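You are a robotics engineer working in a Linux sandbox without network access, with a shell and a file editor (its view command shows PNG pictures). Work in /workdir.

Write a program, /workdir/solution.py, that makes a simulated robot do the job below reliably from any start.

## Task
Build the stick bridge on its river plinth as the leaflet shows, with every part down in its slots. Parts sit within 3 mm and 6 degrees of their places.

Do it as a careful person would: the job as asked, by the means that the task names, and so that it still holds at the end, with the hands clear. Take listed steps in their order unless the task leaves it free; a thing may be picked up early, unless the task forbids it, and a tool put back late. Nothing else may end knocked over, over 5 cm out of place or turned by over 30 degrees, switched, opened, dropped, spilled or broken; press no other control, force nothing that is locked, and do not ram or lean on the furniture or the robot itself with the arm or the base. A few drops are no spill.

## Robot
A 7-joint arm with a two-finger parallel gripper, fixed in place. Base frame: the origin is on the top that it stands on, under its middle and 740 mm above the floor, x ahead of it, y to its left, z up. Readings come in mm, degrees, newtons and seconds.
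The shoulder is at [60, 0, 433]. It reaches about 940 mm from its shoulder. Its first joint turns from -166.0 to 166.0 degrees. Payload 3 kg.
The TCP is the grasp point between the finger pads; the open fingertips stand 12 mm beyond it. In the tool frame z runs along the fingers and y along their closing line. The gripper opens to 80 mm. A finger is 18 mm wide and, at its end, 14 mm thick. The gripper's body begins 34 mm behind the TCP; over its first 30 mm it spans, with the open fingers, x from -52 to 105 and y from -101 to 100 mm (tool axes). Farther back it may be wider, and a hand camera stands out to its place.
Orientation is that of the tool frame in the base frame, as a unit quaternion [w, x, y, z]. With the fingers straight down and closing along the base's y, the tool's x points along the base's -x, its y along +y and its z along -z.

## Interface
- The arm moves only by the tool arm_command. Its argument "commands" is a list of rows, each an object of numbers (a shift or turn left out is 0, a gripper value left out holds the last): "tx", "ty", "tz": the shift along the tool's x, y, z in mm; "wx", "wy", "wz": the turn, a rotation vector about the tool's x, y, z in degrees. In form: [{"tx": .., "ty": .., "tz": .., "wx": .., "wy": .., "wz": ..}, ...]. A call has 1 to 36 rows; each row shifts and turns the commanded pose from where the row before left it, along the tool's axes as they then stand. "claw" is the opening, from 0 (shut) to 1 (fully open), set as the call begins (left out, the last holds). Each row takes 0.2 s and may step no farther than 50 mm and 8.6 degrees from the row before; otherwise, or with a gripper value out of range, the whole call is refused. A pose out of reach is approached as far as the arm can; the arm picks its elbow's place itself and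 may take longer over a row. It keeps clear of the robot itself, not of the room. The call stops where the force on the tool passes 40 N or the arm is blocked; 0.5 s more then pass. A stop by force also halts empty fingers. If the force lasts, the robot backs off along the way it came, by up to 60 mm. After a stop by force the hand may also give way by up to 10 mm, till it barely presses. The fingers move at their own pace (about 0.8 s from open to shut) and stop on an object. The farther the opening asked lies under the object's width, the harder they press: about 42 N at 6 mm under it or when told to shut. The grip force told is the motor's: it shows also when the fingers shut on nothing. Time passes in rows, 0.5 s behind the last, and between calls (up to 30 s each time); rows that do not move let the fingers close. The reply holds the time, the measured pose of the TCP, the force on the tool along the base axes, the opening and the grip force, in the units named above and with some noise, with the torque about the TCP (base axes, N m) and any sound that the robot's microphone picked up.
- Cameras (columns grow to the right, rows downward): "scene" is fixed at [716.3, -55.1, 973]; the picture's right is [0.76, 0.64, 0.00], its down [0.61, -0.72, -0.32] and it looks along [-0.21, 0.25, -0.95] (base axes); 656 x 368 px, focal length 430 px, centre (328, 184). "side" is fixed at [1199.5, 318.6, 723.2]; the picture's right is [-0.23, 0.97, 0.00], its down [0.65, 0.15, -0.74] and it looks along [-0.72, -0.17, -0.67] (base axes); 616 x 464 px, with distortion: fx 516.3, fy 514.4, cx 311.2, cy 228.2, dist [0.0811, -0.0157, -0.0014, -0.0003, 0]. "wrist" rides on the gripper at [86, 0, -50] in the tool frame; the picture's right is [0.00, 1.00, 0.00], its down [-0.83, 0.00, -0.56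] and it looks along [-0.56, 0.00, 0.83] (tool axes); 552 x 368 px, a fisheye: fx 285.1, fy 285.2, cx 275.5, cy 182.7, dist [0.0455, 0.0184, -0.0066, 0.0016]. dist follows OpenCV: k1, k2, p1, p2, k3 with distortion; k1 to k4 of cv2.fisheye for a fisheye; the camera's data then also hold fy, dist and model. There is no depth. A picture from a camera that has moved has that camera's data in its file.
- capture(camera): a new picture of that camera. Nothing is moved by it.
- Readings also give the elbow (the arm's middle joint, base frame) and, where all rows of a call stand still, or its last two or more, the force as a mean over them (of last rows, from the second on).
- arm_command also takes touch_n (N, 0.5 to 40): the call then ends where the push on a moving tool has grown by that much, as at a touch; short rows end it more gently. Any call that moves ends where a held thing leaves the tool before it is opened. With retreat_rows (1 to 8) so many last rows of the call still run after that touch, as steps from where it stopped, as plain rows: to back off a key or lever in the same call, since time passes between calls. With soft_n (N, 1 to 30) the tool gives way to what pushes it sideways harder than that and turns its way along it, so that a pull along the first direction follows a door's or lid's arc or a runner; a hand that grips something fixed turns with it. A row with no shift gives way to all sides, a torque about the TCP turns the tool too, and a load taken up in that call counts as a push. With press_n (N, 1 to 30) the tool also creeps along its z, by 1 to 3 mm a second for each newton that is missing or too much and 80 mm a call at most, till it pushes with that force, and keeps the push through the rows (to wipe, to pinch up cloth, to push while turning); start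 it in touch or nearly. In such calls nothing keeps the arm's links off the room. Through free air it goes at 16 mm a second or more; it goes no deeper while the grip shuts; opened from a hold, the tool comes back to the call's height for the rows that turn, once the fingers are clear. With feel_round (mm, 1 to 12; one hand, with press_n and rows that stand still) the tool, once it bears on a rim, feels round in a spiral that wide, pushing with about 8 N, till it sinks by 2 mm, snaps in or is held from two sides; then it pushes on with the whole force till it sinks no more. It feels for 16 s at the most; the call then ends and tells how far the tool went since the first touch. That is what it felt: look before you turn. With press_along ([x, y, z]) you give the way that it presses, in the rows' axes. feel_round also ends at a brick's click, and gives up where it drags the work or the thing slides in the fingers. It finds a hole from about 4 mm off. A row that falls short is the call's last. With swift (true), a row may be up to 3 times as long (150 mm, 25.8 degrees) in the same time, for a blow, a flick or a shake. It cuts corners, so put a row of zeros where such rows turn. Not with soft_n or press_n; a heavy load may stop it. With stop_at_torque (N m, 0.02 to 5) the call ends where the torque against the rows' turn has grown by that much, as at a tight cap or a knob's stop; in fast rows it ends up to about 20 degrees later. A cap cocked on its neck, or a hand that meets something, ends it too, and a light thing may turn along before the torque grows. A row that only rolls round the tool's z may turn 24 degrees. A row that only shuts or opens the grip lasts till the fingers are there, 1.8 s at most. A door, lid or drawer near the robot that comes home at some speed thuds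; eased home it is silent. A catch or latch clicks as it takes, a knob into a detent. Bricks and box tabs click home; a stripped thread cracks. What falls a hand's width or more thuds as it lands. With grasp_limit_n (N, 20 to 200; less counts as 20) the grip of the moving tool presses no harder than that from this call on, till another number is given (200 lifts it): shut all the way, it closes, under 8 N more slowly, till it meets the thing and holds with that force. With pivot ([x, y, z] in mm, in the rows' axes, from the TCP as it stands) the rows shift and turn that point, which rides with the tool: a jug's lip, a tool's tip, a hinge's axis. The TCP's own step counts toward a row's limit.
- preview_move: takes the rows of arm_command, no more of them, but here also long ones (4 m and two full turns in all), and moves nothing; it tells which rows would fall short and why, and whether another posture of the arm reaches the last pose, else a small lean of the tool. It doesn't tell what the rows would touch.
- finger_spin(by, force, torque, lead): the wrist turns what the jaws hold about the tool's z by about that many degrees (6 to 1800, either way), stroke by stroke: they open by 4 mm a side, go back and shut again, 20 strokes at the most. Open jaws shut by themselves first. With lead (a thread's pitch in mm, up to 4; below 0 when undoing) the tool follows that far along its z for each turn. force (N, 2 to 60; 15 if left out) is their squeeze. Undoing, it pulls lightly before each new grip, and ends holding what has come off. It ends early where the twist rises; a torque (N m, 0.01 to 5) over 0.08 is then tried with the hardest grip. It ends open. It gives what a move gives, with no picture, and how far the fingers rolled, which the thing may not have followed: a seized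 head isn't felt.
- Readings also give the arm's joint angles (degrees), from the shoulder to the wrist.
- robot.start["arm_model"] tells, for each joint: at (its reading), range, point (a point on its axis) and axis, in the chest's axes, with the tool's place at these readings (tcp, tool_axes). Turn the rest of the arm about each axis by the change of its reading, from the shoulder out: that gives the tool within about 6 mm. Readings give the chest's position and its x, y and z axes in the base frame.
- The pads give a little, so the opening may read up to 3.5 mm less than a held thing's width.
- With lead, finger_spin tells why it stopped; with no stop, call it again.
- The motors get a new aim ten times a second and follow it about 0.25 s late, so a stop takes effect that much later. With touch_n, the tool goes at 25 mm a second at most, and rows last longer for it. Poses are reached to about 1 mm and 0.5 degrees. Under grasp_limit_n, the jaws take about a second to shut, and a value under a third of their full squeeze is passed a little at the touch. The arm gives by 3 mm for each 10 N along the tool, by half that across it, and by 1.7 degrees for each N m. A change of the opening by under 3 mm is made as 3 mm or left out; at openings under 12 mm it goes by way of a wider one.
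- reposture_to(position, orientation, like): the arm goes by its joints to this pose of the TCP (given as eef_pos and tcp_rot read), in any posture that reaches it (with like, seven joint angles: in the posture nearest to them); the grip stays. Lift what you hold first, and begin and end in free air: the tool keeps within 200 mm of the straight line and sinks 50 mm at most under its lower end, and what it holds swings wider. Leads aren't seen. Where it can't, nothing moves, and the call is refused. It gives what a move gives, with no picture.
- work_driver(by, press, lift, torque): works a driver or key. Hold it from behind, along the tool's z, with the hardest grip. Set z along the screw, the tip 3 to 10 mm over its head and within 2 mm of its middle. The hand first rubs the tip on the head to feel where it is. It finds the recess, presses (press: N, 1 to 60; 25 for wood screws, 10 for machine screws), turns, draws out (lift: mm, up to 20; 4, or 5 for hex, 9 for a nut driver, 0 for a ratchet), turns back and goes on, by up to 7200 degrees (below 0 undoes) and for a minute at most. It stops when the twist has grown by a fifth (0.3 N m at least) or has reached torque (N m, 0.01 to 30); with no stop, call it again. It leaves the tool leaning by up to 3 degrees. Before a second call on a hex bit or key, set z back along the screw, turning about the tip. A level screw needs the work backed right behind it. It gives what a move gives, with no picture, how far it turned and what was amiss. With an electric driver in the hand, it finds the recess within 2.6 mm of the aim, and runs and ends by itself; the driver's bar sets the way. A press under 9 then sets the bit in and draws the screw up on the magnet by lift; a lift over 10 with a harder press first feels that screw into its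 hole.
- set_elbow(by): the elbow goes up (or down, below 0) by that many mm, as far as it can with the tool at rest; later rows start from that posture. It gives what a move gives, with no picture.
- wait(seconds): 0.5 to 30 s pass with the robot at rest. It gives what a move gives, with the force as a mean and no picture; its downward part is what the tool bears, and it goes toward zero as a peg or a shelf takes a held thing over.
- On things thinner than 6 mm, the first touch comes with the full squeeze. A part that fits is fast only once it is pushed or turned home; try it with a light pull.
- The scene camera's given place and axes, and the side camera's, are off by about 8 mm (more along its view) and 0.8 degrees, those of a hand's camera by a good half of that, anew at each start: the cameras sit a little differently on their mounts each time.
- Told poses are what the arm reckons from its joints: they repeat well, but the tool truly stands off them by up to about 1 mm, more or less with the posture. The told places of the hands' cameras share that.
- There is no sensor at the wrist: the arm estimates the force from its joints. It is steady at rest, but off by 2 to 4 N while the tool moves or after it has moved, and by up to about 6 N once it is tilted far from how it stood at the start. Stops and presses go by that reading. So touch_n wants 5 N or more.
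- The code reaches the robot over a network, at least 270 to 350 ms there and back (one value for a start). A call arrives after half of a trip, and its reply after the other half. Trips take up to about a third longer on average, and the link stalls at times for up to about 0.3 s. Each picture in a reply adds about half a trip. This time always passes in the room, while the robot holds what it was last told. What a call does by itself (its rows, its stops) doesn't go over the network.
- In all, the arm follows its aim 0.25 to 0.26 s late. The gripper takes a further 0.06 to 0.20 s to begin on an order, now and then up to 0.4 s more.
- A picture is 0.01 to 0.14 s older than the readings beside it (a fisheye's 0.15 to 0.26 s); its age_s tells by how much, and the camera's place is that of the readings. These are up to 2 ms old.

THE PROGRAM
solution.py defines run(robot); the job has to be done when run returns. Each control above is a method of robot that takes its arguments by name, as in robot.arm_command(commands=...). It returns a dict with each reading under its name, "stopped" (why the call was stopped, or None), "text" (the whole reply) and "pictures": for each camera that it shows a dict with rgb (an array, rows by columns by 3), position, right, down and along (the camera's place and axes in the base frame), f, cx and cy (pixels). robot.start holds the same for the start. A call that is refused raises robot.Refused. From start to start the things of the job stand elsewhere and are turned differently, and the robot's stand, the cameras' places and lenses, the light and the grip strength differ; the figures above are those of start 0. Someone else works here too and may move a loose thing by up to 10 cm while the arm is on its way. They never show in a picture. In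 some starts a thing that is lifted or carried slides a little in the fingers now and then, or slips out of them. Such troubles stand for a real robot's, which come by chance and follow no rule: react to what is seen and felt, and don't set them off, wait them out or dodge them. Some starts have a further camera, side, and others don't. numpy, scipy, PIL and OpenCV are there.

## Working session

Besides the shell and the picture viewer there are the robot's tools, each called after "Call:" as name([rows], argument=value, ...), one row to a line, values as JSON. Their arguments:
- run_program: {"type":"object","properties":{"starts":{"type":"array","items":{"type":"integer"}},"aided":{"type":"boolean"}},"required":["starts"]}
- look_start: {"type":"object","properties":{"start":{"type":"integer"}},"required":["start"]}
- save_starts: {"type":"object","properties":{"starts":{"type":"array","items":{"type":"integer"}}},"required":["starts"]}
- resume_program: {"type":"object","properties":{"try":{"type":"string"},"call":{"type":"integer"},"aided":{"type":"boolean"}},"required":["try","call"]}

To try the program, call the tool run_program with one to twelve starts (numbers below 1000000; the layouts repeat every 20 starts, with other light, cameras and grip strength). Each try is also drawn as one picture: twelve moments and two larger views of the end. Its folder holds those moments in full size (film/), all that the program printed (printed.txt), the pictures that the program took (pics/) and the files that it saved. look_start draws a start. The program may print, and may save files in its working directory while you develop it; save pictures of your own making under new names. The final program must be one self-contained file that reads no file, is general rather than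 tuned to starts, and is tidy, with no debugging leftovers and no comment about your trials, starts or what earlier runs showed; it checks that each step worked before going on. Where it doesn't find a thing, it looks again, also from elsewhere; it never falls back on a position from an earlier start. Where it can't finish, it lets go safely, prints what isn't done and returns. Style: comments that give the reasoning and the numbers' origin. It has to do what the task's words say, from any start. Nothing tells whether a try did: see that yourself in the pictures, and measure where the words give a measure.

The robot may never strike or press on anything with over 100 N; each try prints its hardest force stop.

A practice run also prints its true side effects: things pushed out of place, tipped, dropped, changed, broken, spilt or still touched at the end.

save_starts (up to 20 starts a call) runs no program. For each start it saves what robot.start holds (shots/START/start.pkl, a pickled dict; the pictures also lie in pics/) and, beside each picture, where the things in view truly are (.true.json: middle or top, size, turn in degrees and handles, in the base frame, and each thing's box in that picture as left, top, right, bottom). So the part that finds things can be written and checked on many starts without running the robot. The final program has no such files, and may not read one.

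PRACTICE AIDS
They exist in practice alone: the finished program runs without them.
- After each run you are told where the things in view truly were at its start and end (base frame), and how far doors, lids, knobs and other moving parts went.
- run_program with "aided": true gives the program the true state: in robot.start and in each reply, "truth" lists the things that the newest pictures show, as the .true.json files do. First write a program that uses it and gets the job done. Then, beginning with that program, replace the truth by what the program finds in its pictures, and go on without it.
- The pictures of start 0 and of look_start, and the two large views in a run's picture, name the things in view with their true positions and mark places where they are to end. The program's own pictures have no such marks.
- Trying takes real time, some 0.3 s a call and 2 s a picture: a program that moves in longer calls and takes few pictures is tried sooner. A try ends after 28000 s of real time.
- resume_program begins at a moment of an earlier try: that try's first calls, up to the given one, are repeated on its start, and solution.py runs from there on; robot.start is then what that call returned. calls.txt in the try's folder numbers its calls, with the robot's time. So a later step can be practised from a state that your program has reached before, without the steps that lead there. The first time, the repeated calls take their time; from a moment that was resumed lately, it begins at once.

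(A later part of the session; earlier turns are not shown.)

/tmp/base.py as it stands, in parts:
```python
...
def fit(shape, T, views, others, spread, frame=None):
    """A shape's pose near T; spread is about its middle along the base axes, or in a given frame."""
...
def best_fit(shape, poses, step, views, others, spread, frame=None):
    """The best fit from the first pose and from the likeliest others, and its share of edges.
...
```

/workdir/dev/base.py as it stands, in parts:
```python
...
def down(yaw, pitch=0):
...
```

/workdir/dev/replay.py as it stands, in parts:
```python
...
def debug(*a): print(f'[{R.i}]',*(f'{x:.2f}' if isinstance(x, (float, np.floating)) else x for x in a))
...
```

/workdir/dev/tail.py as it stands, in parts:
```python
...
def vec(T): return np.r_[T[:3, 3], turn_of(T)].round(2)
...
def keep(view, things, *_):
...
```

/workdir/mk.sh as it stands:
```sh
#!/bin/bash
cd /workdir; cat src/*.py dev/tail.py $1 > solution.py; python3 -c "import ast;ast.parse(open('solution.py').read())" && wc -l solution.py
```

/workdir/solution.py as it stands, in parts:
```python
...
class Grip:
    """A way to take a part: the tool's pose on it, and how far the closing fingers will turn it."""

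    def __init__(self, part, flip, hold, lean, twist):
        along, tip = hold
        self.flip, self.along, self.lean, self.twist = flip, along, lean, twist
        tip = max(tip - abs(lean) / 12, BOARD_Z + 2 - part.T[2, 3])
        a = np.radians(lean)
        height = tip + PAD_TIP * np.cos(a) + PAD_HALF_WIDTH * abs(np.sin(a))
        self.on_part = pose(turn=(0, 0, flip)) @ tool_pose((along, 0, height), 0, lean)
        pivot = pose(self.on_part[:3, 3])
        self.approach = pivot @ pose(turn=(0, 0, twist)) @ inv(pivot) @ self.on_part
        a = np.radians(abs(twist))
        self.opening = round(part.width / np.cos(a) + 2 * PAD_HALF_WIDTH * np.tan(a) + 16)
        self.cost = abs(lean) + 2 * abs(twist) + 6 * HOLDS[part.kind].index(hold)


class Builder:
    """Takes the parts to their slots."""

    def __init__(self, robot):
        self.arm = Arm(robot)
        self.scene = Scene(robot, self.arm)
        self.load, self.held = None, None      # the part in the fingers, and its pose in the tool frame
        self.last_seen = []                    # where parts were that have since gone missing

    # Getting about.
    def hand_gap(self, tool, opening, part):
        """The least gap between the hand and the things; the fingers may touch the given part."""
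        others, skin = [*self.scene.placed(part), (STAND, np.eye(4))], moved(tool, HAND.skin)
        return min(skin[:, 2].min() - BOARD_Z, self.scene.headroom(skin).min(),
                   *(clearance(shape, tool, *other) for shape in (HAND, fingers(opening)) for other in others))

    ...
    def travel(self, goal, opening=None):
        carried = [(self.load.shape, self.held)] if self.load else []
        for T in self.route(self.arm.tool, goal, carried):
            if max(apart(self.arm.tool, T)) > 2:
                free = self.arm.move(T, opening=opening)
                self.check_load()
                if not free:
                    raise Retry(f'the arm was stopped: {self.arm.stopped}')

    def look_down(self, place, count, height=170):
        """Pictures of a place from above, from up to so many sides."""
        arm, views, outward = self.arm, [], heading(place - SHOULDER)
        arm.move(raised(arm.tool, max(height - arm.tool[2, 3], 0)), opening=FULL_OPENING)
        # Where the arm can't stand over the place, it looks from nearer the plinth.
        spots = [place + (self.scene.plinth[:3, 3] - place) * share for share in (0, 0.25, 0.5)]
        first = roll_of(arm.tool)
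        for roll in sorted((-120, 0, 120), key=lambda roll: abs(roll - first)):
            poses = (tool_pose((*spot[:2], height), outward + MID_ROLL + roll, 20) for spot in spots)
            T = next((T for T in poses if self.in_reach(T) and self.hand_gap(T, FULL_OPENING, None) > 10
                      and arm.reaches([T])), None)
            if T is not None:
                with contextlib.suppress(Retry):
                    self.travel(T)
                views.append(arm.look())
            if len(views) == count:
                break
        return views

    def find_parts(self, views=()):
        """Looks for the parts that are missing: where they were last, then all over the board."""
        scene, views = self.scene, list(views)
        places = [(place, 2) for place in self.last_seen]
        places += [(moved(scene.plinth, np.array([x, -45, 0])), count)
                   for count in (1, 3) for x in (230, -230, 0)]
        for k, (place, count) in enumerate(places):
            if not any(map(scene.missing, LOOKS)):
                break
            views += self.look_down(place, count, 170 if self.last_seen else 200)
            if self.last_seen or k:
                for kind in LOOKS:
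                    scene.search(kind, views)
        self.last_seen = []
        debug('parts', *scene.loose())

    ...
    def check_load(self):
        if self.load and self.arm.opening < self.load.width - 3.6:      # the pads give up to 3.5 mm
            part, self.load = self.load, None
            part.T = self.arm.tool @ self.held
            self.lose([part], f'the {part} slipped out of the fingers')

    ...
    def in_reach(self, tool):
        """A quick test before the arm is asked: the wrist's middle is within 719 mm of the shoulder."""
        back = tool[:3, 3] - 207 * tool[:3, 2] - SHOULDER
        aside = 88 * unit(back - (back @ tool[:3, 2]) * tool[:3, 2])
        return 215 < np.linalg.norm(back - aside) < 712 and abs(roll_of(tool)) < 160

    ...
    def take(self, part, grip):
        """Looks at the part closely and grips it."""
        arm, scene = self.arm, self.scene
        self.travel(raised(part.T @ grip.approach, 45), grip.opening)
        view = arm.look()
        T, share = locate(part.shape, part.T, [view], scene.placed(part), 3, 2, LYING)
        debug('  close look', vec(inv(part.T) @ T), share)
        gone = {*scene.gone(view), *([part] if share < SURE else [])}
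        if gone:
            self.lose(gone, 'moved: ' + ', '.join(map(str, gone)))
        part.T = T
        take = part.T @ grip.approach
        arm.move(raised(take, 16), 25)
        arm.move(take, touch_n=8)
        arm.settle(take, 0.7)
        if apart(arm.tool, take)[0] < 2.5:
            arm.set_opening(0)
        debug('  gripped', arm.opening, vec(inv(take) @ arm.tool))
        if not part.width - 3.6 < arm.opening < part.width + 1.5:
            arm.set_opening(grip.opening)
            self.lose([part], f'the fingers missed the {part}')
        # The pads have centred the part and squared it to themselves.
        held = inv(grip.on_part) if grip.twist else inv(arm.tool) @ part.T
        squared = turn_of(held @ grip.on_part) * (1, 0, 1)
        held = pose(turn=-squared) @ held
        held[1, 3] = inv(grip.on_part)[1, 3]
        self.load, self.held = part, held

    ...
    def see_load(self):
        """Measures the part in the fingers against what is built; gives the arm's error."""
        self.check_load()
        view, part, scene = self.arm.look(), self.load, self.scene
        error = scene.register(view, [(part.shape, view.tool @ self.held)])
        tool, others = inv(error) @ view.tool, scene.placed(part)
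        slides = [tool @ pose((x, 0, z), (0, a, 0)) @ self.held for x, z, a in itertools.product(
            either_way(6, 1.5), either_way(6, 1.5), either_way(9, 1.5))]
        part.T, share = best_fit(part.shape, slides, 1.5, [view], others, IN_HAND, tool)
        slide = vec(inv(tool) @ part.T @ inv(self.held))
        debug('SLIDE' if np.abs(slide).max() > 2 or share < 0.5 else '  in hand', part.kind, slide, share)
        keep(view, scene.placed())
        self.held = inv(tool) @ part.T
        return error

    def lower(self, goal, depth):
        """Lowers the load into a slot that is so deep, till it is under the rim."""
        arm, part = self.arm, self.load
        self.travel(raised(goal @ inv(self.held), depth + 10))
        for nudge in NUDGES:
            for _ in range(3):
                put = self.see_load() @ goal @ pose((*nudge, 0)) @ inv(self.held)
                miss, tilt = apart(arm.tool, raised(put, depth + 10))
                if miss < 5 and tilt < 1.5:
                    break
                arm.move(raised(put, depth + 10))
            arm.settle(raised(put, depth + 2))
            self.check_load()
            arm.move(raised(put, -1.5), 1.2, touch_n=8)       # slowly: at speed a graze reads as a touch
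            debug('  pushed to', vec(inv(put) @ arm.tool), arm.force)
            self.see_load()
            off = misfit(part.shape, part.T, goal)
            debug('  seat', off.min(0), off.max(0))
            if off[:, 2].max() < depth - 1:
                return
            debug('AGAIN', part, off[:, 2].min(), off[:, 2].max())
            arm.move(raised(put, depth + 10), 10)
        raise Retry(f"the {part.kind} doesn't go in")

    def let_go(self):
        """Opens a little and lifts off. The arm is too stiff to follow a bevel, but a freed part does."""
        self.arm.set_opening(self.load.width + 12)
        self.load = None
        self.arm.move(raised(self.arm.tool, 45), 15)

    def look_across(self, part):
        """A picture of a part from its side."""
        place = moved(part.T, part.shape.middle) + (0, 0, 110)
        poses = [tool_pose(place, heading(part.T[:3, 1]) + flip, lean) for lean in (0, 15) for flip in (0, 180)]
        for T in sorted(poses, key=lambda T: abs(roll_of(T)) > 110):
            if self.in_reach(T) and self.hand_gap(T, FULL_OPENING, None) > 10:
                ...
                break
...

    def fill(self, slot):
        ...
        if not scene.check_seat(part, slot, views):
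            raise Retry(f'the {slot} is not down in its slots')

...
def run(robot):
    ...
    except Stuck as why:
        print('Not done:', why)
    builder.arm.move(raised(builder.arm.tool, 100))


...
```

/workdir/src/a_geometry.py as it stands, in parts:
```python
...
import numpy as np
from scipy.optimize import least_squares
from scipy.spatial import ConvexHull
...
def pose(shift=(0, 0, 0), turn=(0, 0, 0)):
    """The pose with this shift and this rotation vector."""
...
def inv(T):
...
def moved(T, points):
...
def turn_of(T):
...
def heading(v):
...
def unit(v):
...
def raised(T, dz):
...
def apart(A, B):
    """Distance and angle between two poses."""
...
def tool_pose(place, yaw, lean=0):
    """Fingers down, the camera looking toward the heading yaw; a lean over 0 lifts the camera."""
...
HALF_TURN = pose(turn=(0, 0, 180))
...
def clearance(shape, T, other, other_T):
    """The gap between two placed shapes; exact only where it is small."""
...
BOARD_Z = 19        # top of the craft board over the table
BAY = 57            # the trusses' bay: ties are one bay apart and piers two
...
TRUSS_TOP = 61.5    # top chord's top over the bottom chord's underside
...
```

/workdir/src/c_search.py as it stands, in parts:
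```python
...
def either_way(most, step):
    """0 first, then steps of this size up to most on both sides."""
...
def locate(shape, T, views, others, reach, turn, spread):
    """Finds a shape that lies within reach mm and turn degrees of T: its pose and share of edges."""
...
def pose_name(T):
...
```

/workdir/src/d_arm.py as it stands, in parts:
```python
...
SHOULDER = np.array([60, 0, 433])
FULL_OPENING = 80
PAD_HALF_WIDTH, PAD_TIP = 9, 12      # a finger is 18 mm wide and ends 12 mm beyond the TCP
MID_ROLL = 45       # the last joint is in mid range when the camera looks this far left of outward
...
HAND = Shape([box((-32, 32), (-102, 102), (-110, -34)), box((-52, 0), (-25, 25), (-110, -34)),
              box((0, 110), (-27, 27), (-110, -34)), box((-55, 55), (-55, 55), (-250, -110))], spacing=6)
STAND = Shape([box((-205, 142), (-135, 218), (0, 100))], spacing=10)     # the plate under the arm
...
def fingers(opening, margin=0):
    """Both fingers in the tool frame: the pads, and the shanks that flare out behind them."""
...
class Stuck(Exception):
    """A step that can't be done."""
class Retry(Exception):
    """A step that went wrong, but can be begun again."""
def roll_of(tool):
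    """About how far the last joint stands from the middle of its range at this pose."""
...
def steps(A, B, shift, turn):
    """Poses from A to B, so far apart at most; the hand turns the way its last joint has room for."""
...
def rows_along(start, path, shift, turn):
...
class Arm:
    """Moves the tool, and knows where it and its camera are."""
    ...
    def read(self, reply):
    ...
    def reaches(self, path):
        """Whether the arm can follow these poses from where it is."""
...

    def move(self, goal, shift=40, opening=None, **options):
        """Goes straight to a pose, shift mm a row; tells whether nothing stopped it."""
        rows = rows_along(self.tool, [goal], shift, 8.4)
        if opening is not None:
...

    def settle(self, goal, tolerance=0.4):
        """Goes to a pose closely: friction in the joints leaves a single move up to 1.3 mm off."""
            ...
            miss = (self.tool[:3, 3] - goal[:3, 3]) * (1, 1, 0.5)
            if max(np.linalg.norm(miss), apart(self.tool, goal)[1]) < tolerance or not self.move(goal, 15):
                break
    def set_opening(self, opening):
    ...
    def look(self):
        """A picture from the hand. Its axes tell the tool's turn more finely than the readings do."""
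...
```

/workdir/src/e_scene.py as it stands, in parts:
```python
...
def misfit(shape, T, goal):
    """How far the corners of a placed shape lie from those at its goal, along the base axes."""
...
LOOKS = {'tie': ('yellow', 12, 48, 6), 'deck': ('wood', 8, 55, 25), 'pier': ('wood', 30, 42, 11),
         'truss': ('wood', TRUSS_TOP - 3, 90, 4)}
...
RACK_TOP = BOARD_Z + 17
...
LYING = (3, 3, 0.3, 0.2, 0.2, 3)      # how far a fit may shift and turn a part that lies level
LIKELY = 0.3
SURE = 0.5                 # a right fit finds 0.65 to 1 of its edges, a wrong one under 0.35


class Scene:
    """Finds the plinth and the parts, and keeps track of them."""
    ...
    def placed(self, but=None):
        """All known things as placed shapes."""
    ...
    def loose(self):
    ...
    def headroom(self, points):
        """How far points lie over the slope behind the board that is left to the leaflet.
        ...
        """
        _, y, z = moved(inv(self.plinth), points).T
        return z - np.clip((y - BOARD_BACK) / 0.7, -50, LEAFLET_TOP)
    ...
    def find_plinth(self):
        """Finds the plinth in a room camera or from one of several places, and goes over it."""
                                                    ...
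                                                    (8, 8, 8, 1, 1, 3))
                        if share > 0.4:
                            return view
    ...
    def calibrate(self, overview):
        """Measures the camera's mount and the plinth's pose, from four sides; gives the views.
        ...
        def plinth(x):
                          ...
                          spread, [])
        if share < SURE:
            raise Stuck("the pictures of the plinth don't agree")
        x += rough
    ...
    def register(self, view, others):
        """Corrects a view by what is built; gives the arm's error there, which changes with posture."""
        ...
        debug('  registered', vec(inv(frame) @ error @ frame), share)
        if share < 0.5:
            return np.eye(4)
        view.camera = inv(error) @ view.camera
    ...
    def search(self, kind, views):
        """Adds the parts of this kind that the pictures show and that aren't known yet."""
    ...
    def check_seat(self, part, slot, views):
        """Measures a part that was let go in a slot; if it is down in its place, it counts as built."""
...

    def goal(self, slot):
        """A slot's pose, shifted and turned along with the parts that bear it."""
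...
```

View /workdir/pics/a.png

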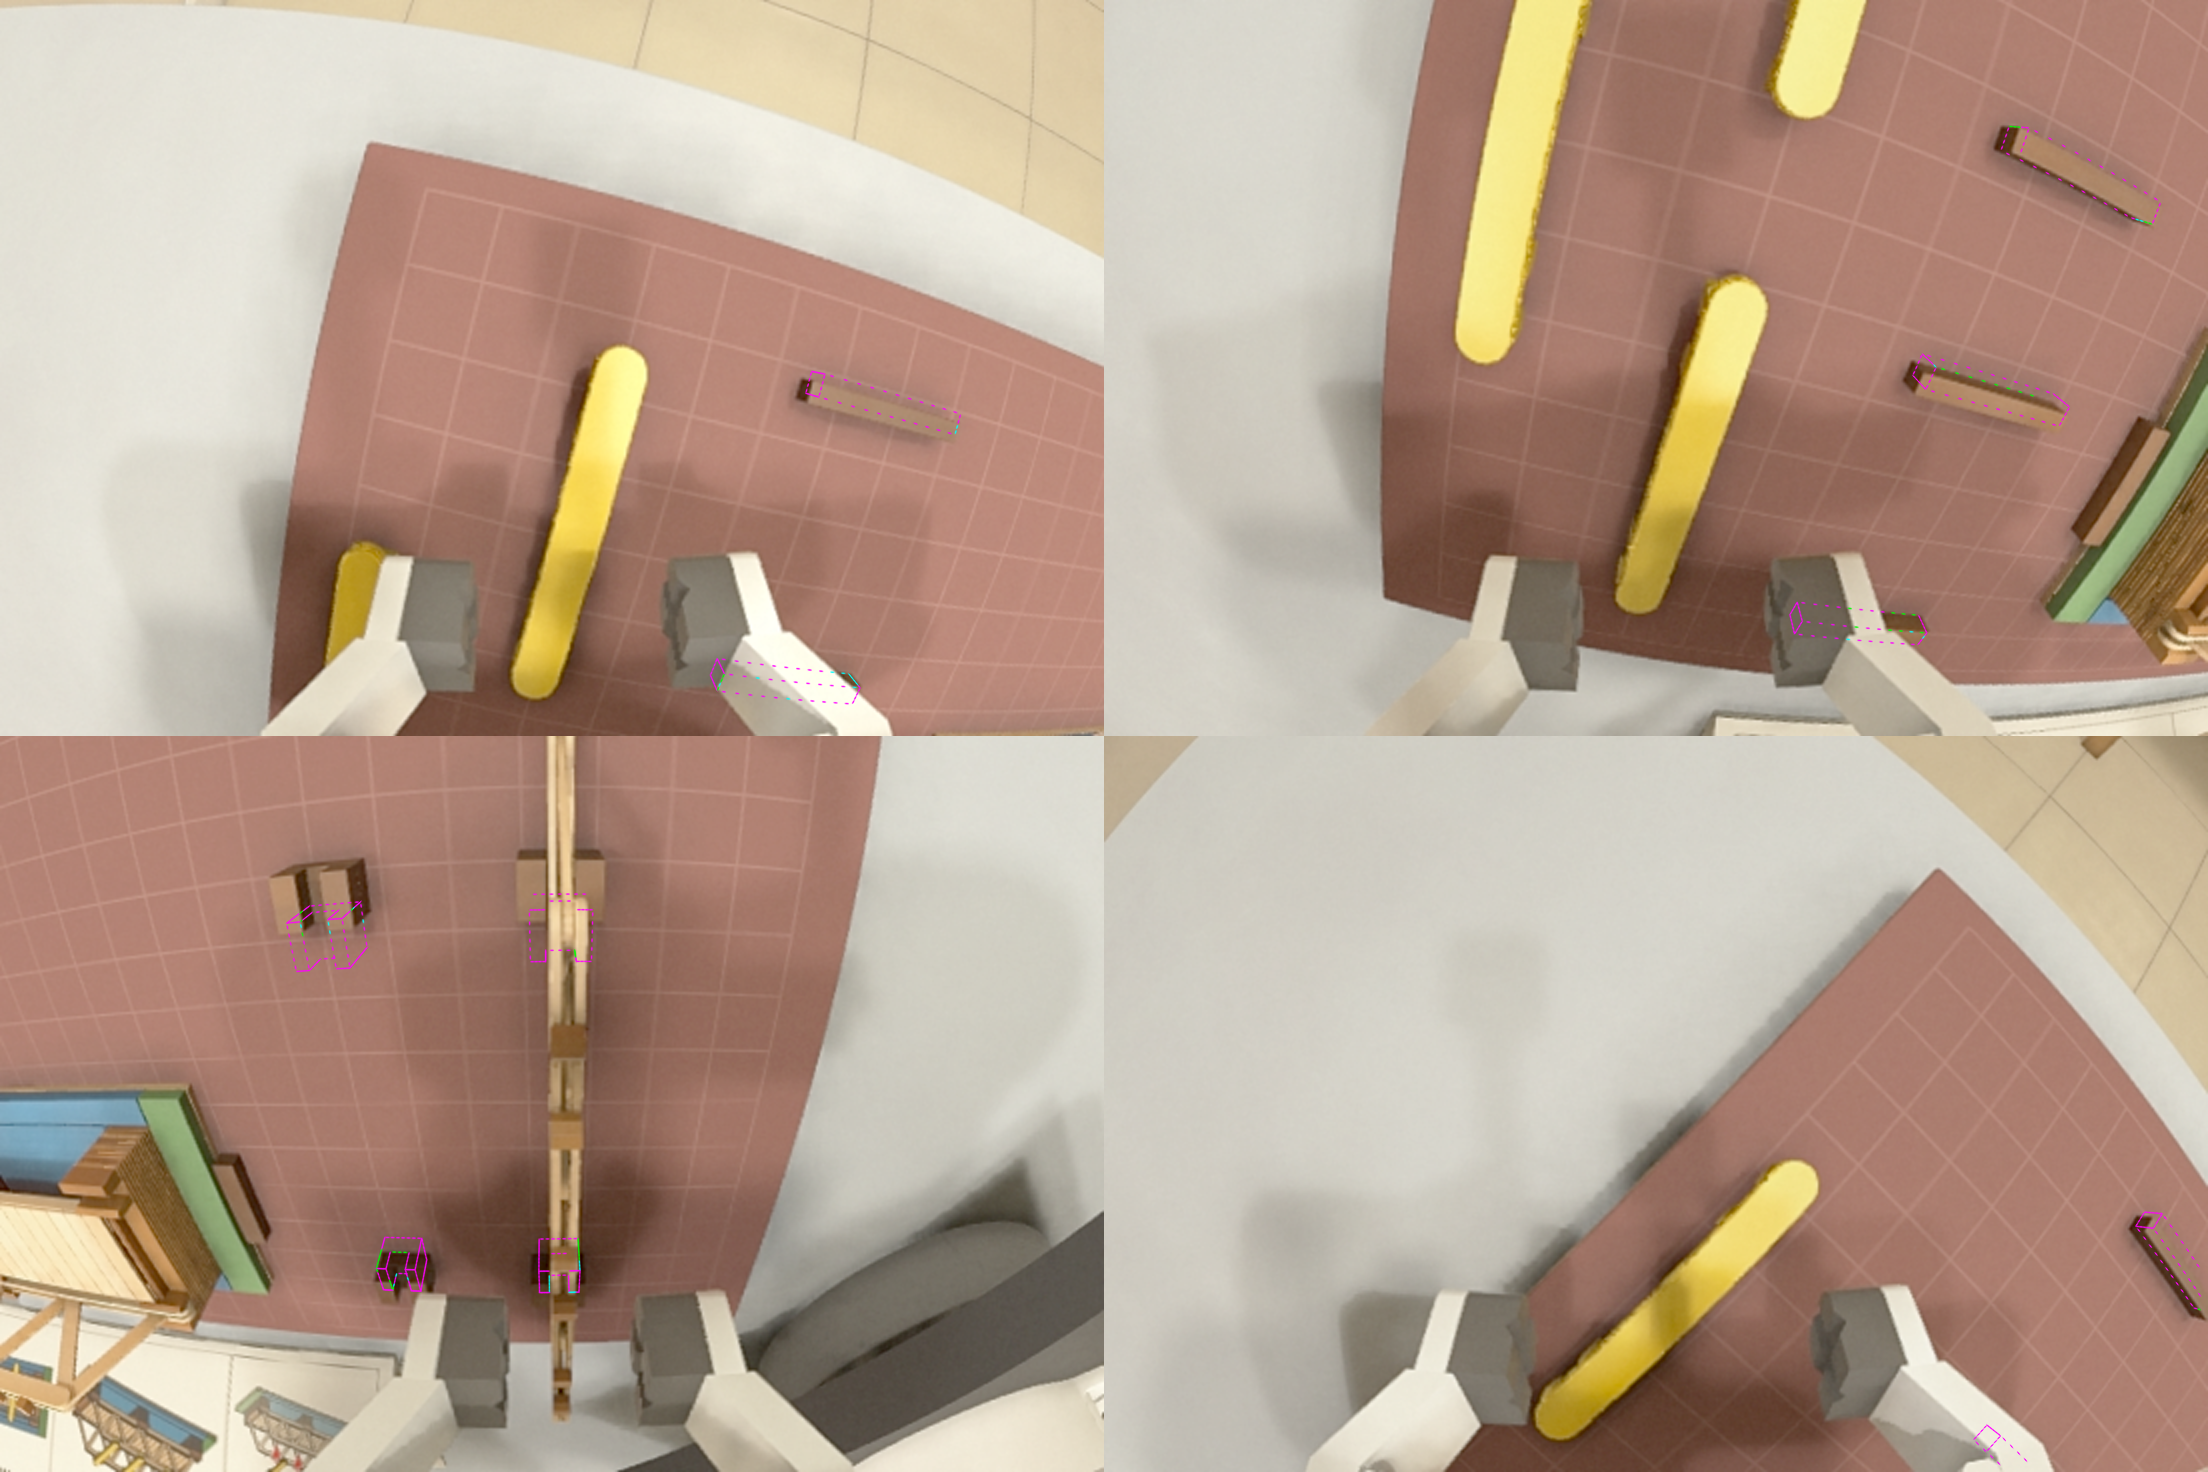

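```bash
cd /workdir; cp -r src bak/src_019; python3 - <<'E'
import re
p='src/d_arm.py'; s=open(p).read()
s=s.replace('''    def move(self, goal, shift=40, opening=None, **options):
        """Goes straight to a pose, shift mm a row; tells whether nothing stopped it."""
        rows = rows_along(self.tool, [goal], shift, 8.4)''','''    def move(self, *path, shift=40, opening=None, **options):
        """Goes straight from pose to pose, shift mm a row; tells whether nothing stopped it."""
        rows = rows_along(self.tool, path, shift, 8.4)''')
s=s.replace("or not self.move(goal, 15):","or not self.move(goal, shift=15):")
open(p,'w').write(s)

p='src/e_scene.py'; s=open(p).read()
s=s.replace('''LIKELY = 0.3
SURE = 0.5                 # a right fit finds 0.65 to 1 of its edges, a wrong one under 0.35
''','''# A right fit finds 0.45 to 1 of its edges, a wrong one under 0.4. From afar a right one may find as
# few as 0.3, so there the colour has to agree as well.
LIKELY, SURE = 0.3, 0.4
''')
s=s.replace("if share > 0.4:","if share > SURE:").replace("if share < 0.5:\n            return np.eye(4)","if share < SURE:\n            return np.eye(4)")
s=s.replace('''    def goal(self, slot):''','''    def displaced(self, views):
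        """The built parts that aren't where they were; one that bears another is known by that one."""
        for view in views:
            self.register(view, [(p.shape, p.T) for p in self.loose()])
        covered = {bearer for slot in self.slots if slot.part for bearer in slot.bearers}
        found = []
        for part in (slot.part for slot in self.slots if slot.part and slot not in covered):
            T, share = fit(part.shape, part.T, views, self.placed(part), (2, 2, 2, 2, 2, 2))
            debug('  inspected', part.slot, vec(inv(part.T) @ T), share)
            if share < LIKELY or np.abs(misfit(part.shape, T, part.T)).max() > 2.5:
                found.append(part)
        return found

    def goal(self, slot):''')
open(p,'w').write(s)
E
cat > src/f_job.py <<'E'


# ---------------------------------------------------------------------------------------- the job

# Each pad touches with two rows of lands, 0.5 to 6.5 and 10.5 to 17.5 mm above the fingertip. A hold
# is a place along a part and the height of the fingertips on it, chosen so that the lands meet wood:
# a pier by its body, or high by its posts where the hand must pass over a truss; a truss between its
# lugs, so far toward the camera that this sees the bottom chord past the end of the top one.
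HOLDS = {'pier': [(0, 11.5), (15, 11.5), (-15, 11.5), (33, 28), (-33, 28)],
         'deck': [(0, -4.5), (15, -4.5), (-15, -4.5), (30, -4.5), (-30, -4.5)],
         'truss': [(-BAY / 2, TRUSS_TOP - 13), (BAY / 2 + 1, TRUSS_TOP - 13)],
         'tie': [(0, 5), (10, 5), (-10, 5)]}
IN_HAND = (2, 1, 2, 0.7, 2, 0.7)      # the pads fix a part but for sliding and swinging between them
SWINGS = [pose((0, 0, 5), (0, a, 0)) for a in (-15, 15)]      # the room left for that on the way
NUDGES = ((0, 0), (0, 0), (0, 1.3), (0, -1.3), (2, 0), (-2, 0))      # of the aim, try after try
MOST_MISHAPS = 15


class Grip:
    """A way to take a part: the tool's pose on it, and how far the closing fingers will turn it."""

    def __init__(self, part, flip, hold, lean, twist):
        along, tip = hold
        self.name, self.lean, self.twist = (part.kind, flip, hold, lean, twist), lean, twist
        tip = max(tip - abs(lean) / 12, BOARD_Z + 2 - part.T[2, 3])
        a = np.radians(lean)
        height = tip + PAD_TIP * np.cos(a) + PAD_HALF_WIDTH * abs(np.sin(a))
        self.on_part = pose(turn=(0, 0, flip)) @ tool_pose((along, 0, height), 0, lean)
        pivot = pose(self.on_part[:3, 3])
        self.approach = pivot @ pose(turn=(0, 0, twist)) @ inv(pivot) @ self.on_part
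        a = np.radians(abs(twist))
        self.opening = round(part.width / np.cos(a) + 2 * PAD_HALF_WIDTH * np.tan(a) + 16)
        self.cost = abs(lean) + 2 * abs(twist) + 6 * HOLDS[part.kind].index(hold)


def in_reach(tool):
    """A quick test before the arm is asked: the wrist's middle is within 719 mm of the shoulder."""
    back = tool[:3, 3] - 207 * tool[:3, 2] - SHOULDER
    aside = 88 * unit(back - (back @ tool[:3, 2]) * tool[:3, 2])
    return 215 < np.linalg.norm(back - aside) < 712 and abs(roll_of(tool)) < 160


class Builder:
    """Takes the parts to their slots."""

    def __init__(self, robot):
        self.arm = Arm(robot)
        self.scene = Scene(robot, self.arm)
        self.load, self.held = None, None      # the part in the fingers, and its pose in the tool frame
        self.origin = None                     # where that part was taken from
        self.last_seen = []                    # where parts were that have since gone missing
        self.bare = []                         # places on the board that are known to be flat
        self.failed_grips = set()

    # Getting about.

    def hand_gap(self, tool, opening, part):
        """The least gap between the hand and the things; the fingers may touch the given part."""
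        others, skin = [*self.scene.placed(part), (STAND, np.eye(4))], moved(tool, HAND.skin)
        return min(skin[:, 2].min() - BOARD_Z, self.scene.headroom(skin).min(),
                   *(clearance(shape, tool, *other) for shape in (HAND, fingers(opening)) for other in others))

    def arch(self, start, goal):
        """The lowest arch, from over start to over goal, on which hand and load clear all by 8 mm."""
        points = [HAND.skin, fingers(FULL_OPENING).skin[::2], fingers(0).corners]
        if self.load:
            points += [moved(swing @ self.held, self.load.shape.skin[::5]) for swing in SWINGS]
        path = [start, *steps(start, goal, 15, 6)]
        swept = np.array([moved(T, np.vstack(points)) - (0, 0, T[2, 3]) for T in path])
        needed = np.maximum(RACK_TOP + 8 - swept[..., 2], -self.scene.headroom(swept))
        things = [(*thing, 12) for thing in [*self.scene.placed(self.load), (STAND, np.eye(4))]]
        # Someone may have moved a loose pier by 100 mm since it was last seen.
        things += [(p.shape, p.T, 110) for p in self.scene.loose() if p.kind == 'pier' and p is not self.load]
        for shape, T, margin in things:
            level = pose((*T[:2, 3], 0), (0, 0, heading(T[:3, 0])))
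            corners, flat = moved(inv(level) @ T, shape.corners), moved(inv(level), swept)
            over = np.all(((flat > corners.min(0) - margin) & (flat < corners.max(0) + margin))[..., :2], -1)
            needed[over] = np.maximum(needed, corners[:, 2].max() + 8 - flat[..., 2])[over]
        heights = maximum_filter1d(needed.max(1), 3)
        heights[[0, -1]] = np.maximum(heights[[0, -1]], (start[2, 3], goal[2, 3]))
        bends = [0]
        while bends[-1] < len(path) - 1:        # as a string lies that is drawn tight over these heights
            rise = heights[bends[-1] + 1:] - heights[bends[-1]]
            bends.append(bends[-1] + 1 + np.argmax((rise - 1) / np.arange(1, len(rise) + 1)))
        return [raised(path[k], heights[k] - path[k][2, 3]) for k in bends]

    def travel(self, goal, opening=None):
        """Goes up, over and down. Where the arm falls short of that way, it begins anew from there."""
        for _ in range(3):
            up, *over = self.arch(self.arm.tool, goal)
            for leg in ([up], over, [goal]):
                if max(apart(self.arm.tool, leg[-1])) > 2:
                    free = self.arm.move(*leg, opening=opening)
                    self.check_load()
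                    if not free:
                        raise Retry(f'the arm was stopped: {self.arm.stopped}')
                    if max(apart(self.arm.tool, leg[-1])) > 6:
                        debug('SHORT', vec(inv(leg[-1]) @ self.arm.tool))
                        break
            else:
                return
        raise Retry(f"the arm doesn't get to {pose_name(goal)}")

    def look_down(self, place, count, height=170):
        """Pictures of a place from above, from up to so many sides."""
        arm, views, outward = self.arm, [], heading(place - SHOULDER)
        arm.move(raised(arm.tool, max(height - arm.tool[2, 3], 0)), opening=FULL_OPENING)
        # Where the arm can't stand over the place, it looks from nearer the plinth.
        spots = [place + (self.scene.plinth[:3, 3] - place) * share for share in (0, 0.25, 0.5)]
        first = roll_of(arm.tool)
        for roll in sorted((-120, 0, 120), key=lambda roll: abs(roll - first)):
            poses = (tool_pose((*spot[:2], height), outward + MID_ROLL + roll, 20) for spot in spots)
            T = next((T for T in poses if in_reach(T) and self.hand_gap(T, FULL_OPENING, None) > 10
                      and arm.reaches([T])), None)
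            if T is not None:
                with contextlib.suppress(Retry):
                    self.travel(T)
                views.append(arm.look())
            if len(views) == count:
                break
        return views

    # Keeping track.

    def find_parts(self, views=()):
        """Looks for the parts that are missing: where they were last, then all over the board."""
        scene, views = self.scene, list(views)
        places = [(place, 2) for place in self.last_seen]
        places += [(moved(scene.plinth, np.array([x, -45, 0])), count)
                   for count in (1, 3) for x in (230, -230, 0)]
        for k, (place, count) in enumerate(places):
            if not any(map(scene.missing, LOOKS)):
                break
            views += self.look_down(place, count, 170 if self.last_seen else 200)
            if self.last_seen or k:
                for kind in LOOKS:
                    scene.search(kind, views)
        self.last_seen = []
        debug('parts', *scene.loose())

    def lose(self, parts, why):
        for part in parts:
            self.scene.parts.remove(part)
            self.last_seen.append(part.T[:3, 3])
            if part.slot:
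                part.slot.part = None
        raise Retry(why)

    def check_load(self):
        if self.load and self.arm.opening < self.load.width - 3.6:      # the pads give up to 3.5 mm
            part, self.load = self.load, None
            part.T = self.arm.tool @ self.held
            self.lose([part], f'the {part} slipped out of the fingers')

    def inspect(self):
        """Checks that what is built is still in place."""
        if any(slot.part for slot in self.scene.slots):
            parts = self.scene.displaced(self.look_down(self.scene.plinth[:3, 3], 3, 190))
            if parts:
                self.lose(parts, 'out of place: ' + ', '.join(map(str, parts)))

    # Taking.

    def fits(self, tool, opening, part):
        return in_reach(tool) and self.hand_gap(tool, opening, part) > 2.5

    def grips(self, part):
        """The ways to take a part, the plainest first."""
        twists = (0, 15, -15, 30, -30, 45, -45) if part.kind == 'tie' else (0,)
        grips = [Grip(part, *choice) for choice in itertools.product(
            (0, 180), HOLDS[part.kind], (0, 10, -10, 20, -20, 30, -30, 40, -40), twists)]
        return sorted((grip for grip in grips if grip.name not in self.failed_grips),
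                      key=lambda grip: grip.cost + abs(roll_of(part.T @ grip.approach)) / 20)

    def plan(self, part, grips, goals):
        """The first grip that can take the part to one of the goals, and that goal."""
        for grip in grips:
            take = part.T @ grip.approach
            if self.fits(take, grip.opening, part) and clearance(HAND, take, part.shape, part.T) > 3:
                down_and_up = [raised(take, 60), take, raised(take, 60)]
                for goal in sorted(goals, key=lambda T: abs(roll_of(T @ grip.on_part) - roll_of(take) / 2)):
                    put = goal @ grip.on_part
                    if self.fits(put, part.width + 12, part):
                        if self.arm.reaches([*down_and_up, raised(put, 60), put]):
                            return grip, goal
                        if not self.arm.reaches(down_and_up):
                            break
        return None

    def take(self, part, grip):
        """Looks at the part closely and grips it."""
        arm, scene = self.arm, self.scene
        debug('TAKE', part, grip.name)
        self.failed_grips.add(grip.name)
        self.travel(raised(part.T @ grip.approach, 45), grip.opening)
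        view = arm.look()
        T, share = locate(part.shape, part.T, [view], scene.placed(part), 6, 5, LYING)
        debug('  close look', vec(inv(part.T) @ T), share)
        gone = {*scene.gone(view), *([part] if share < SURE else [])}
        if gone:
            self.failed_grips.remove(grip.name)
            self.lose(gone, 'moved: ' + ', '.join(map(str, gone)))
        part.T = T
        take = part.T @ grip.approach
        arm.move(raised(take, 16), shift=25)
        arm.move(take, touch_n=8)
        arm.settle(take, 0.7)
        if apart(arm.tool, take)[0] < 2.5:
            arm.set_opening(0)
        debug('  gripped', arm.opening, vec(inv(take) @ arm.tool))
        if not part.width - 3.6 < arm.opening < part.width + 1.5:
            arm.set_opening(grip.opening)
            self.lose([part], f'the fingers missed the {part}')
        self.failed_grips.remove(grip.name)
        # The pads have centred the part and squared it to themselves.
        held = inv(grip.on_part) if grip.twist else inv(arm.tool) @ part.T
        squared = turn_of(held @ grip.on_part) * (1, 0, 1)
        held = pose(turn=-squared) @ held
        held[1, 3] = inv(grip.on_part)[1, 3]
        self.load, self.held, self.origin = part, held, part.T

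    # Setting down.

    def see_load(self):
        """Measures the part in the fingers against what is built; gives the arm's error."""
        self.check_load()
        view, part, scene = self.arm.look(), self.load, self.scene
        error = scene.register(view, [(part.shape, view.tool @ self.held)])
        tool, others = inv(error) @ view.tool, scene.placed(part)
        for step in (1.5, 4):       # a wider search only where the part isn't found close by
            slides = [tool @ pose((x, 0, z), (0, a, 0)) @ self.held for x, z, a in itertools.product(
                either_way(4 * step, step), either_way(4 * step, step), either_way(6 * step, step))]
            part.T, share = best_fit(part.shape, slides, step, [view], others, IN_HAND, tool)
            if share > SURE:
                break
        slide = vec(inv(tool) @ part.T @ inv(self.held))
        debug('SLIDE' if np.abs(slide).max() > 2 or share < 0.5 else '  in hand', part.kind, slide, share)
        keep(view, scene.placed())
        self.held = inv(tool) @ part.T
        return error

    def lower(self, goal, depth):
        """Lowers the load into a slot that is so deep, till it is under the rim."""
        arm, part = self.arm, self.load
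        hover = depth + 6 + part.shape.radius / 6       # clear even if the part has swung by 10 degrees
        self.travel(raised(goal @ inv(self.held), hover))
        for nudge in NUDGES:
            for _ in range(3):
                put = self.see_load() @ goal @ pose((*nudge, 0)) @ inv(self.held)
                miss, tilt = apart(arm.tool, raised(put, hover))
                if miss < 5 and tilt < 1.5:
                    break
                arm.move(raised(put, hover))
            arm.settle(raised(put, depth + 2))
            self.check_load()
            arm.move(raised(put, -1.5), shift=1.2, touch_n=8)     # slowly: at speed a graze reads as a touch
            debug('  pushed to', vec(inv(put) @ arm.tool), arm.force)
            self.see_load()
            off = misfit(part.shape, part.T, goal)
            debug('  seat', off.min(0), off.max(0))
            if off[:, 2].max() < depth - 1:
                return
            debug('AGAIN', part, off[:, 2].min(), off[:, 2].max())
            arm.move(raised(put, hover), shift=10)
        raise Retry(f"the {part.kind} doesn't go in")

    def let_go(self):
        """Opens a little and lifts off. The arm is too stiff to follow a bevel, but a freed part does."""
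        self.arm.set_opening(self.load.width + 12)
        self.load = None
        self.arm.move(raised(self.arm.tool, 45), shift=15)

    def put_down(self, goal):
        """Sets the load down outside the bridge."""
        put = goal @ inv(self.held)
        with contextlib.suppress(Retry):
            self.travel(raised(put, 25))
            self.arm.settle(raised(put, 15))
        if self.load:       # where the arm didn't get there, the part is set down on what is below
            self.arm.move(raised(self.arm.tool, put[2, 3] - self.arm.tool[2, 3]), shift=3, touch_n=8)
            self.load.T = self.arm.tool @ self.held
            self.let_go()

    def handy_places(self, part):
        """Poses on the bare board where a part is clear of other things and easy to take."""
        plain = [Grip(part, flip, HOLDS[part.kind][0], 0, 0) for flip in (0, 180)]
        poses = [pose(place) @ pose(turn=(0, 0, heading(self.scene.plinth[:3, 0]) + yaw))
                 for place in self.bare for yaw in range(0, 360, 30)]
        return [T for T in poses
                if all(clearance(part.shape, T, *other) > 10 for other in self.scene.placed(part))
                and any(in_reach(T @ g.approach) and self.hand_gap(T @ g.approach, g.opening, part) > 10
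                        for g in plain)]

    def look_across(self, part):
        """A picture of a part from its side."""
        place = moved(part.T, part.shape.middle) + (0, 0, 110)
        poses = [tool_pose(place, heading(part.T[:3, 1]) + flip, lean) for lean in (0, 15) for flip in (0, 180)]
        for T in sorted(poses, key=lambda T: abs(roll_of(T)) > 110):
            if in_reach(T) and self.hand_gap(T, FULL_OPENING, None) > 10:
                with contextlib.suppress(Retry):
                    self.travel(T, FULL_OPENING)
                break
        return self.arm.look()

    # The whole.

    def insert(self, part, grip, slot, goal):
        self.take(part, grip)
        self.lower(goal, slot.depth)
        self.let_go()
        if not self.scene.check_seat(part, slot, [self.arm.look(), self.look_across(part)]):
            raise Retry(f'the {slot} is not down in its slots')

    def work_on(self, slot):
        """Fills a slot, or else brings a part for it to where it can be taken well."""
        goal = self.scene.goal(slot)
        parts = sorted((p for p in self.scene.loose() if p.kind == slot.kind), key=lambda p: apart(p.T, goal)[0])
        for least, most in itertools.pairwise((0, 1, 15, 45, np.inf)):
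            for part in parts:
                # With the camera leaning far down, it would see the part end-on and measure it badly.
                grips = [g for g in self.grips(part) if least <= g.cost < most and g.lean >= -10]
                if plan := self.plan(part, grips, [goal, goal @ HALF_TURN]):
                    return self.insert(part, plan[0], slot, plan[1])
        for part in parts:
            if plan := self.plan(part, self.grips(part), self.handy_places(part)):
                self.take(part, plan[0])
                debug('RELAY', vec(inv(self.scene.plinth) @ plan[1]))
                return self.put_down(plan[1])
        raise Stuck(f'no part can be brought to the {slot}')

    def build(self):
        scene = self.scene
        self.find_parts(scene.calibrate(scene.find_plinth()))
        self.bare = [(*p.T[:2, 3], BOARD_Z) for p in scene.loose() if p.kind == 'pier']
        upset, mishaps = False, 0
        for _ in range(2 * len(scene.slots) + MOST_MISHAPS):
            try:
                if self.load:
                    self.put_down(self.origin)
                if upset:
                    self.find_parts()
                slot = next((slot for slot in scene.slots if not slot.part), None)
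                if upset or not slot:
                    self.inspect()
                if not slot:
                    return
                upset = False
                self.work_on(slot)
            except Retry as why:
                debug('RETRY', why)
                upset = True
        raise Stuck('too many steps went wrong')


def run(robot):
    builder = Builder(robot)
    try:
        builder.build()
    except Stuck as why:
        print('Not done:', why)
    if builder.load:
        builder.put_down(builder.origin)
    builder.arm.move(raised(builder.arm.tool, 100))
E
sed -i 's/^from scipy.optimize import least_squares/from scipy.ndimage import maximum_filter1d\nfrom scipy.optimize import least_squares/' src/a_geometry.py
python3 - <<'E'
p='/workdir/src/e_scene.py'; s=open(p).read()
s=s.replace("_, y, z = moved(inv(self.plinth), points).T","_, y, z = np.moveaxis(moved(inv(self.plinth), points), -1, 0)")
open(p,'w').write(s)
E
python3 --version; ./mk.sh; cat dev/replay.py; python3 dev/replay.py 019_start42 60 2>&1 | tail -12 | cut -c1-200
```

```text
Python 3.13.15
1349 solution.py
from lib import *
R=Replay(sys.argv[1],int(sys.argv[2]) if len(sys.argv)>2 else 10**9)
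def debug(*a): print(f'[{R.i}]',*(f'{x:.2f}' if isinstance(x, (float, np.floating)) else x for x in a))
np.set_printoptions(precision=2)
try: run(R)
except End as e: print('END',e)
  candidate truss 0.88 [-215.37  -39.93    7.87   -0.04   -0.37   89.98] 0.58 1.00
  candidate truss 0.62 [-280.87  -40.18    8.21    0.42   -0.25   89.9 ] 0.52 1.00
parts tie at (757, 466, 19) tie at (676, 476, 19) tie at (768, 384, 19) deck at (618, 429, 27) deck at (720, 327, 26) pier at (574, 162, 19) pier at (488, 77, 18) pier at (659, 247, 18) truss at (357,
TAKE pier at (488, 77, 18) ('pier', 0, (33, 28), 0, 0)
SHORT [ -1.04  -1.14 -96.51   0.13   0.06  -0.12]
  close look [ 1.25 -0.09  0.15  0.01 -0.08 -0.47] 0.83
  gripped 21.70 [-0.18  0.   -0.11  0.14  0.14  0.14]
SHORT [-0.3   0.48 23.18 -0.    0.    0.  ]
SHORT [ 30.13 163.57  22.46   0.12  -0.23 -90.3 ]
SHORT [ 1.14 -0.33 50.84 -0.11  0.04 -0.  ]
RETRY the arm doesn't get to (378, 198, 84)
END call 30: arm_command but log has capture
```

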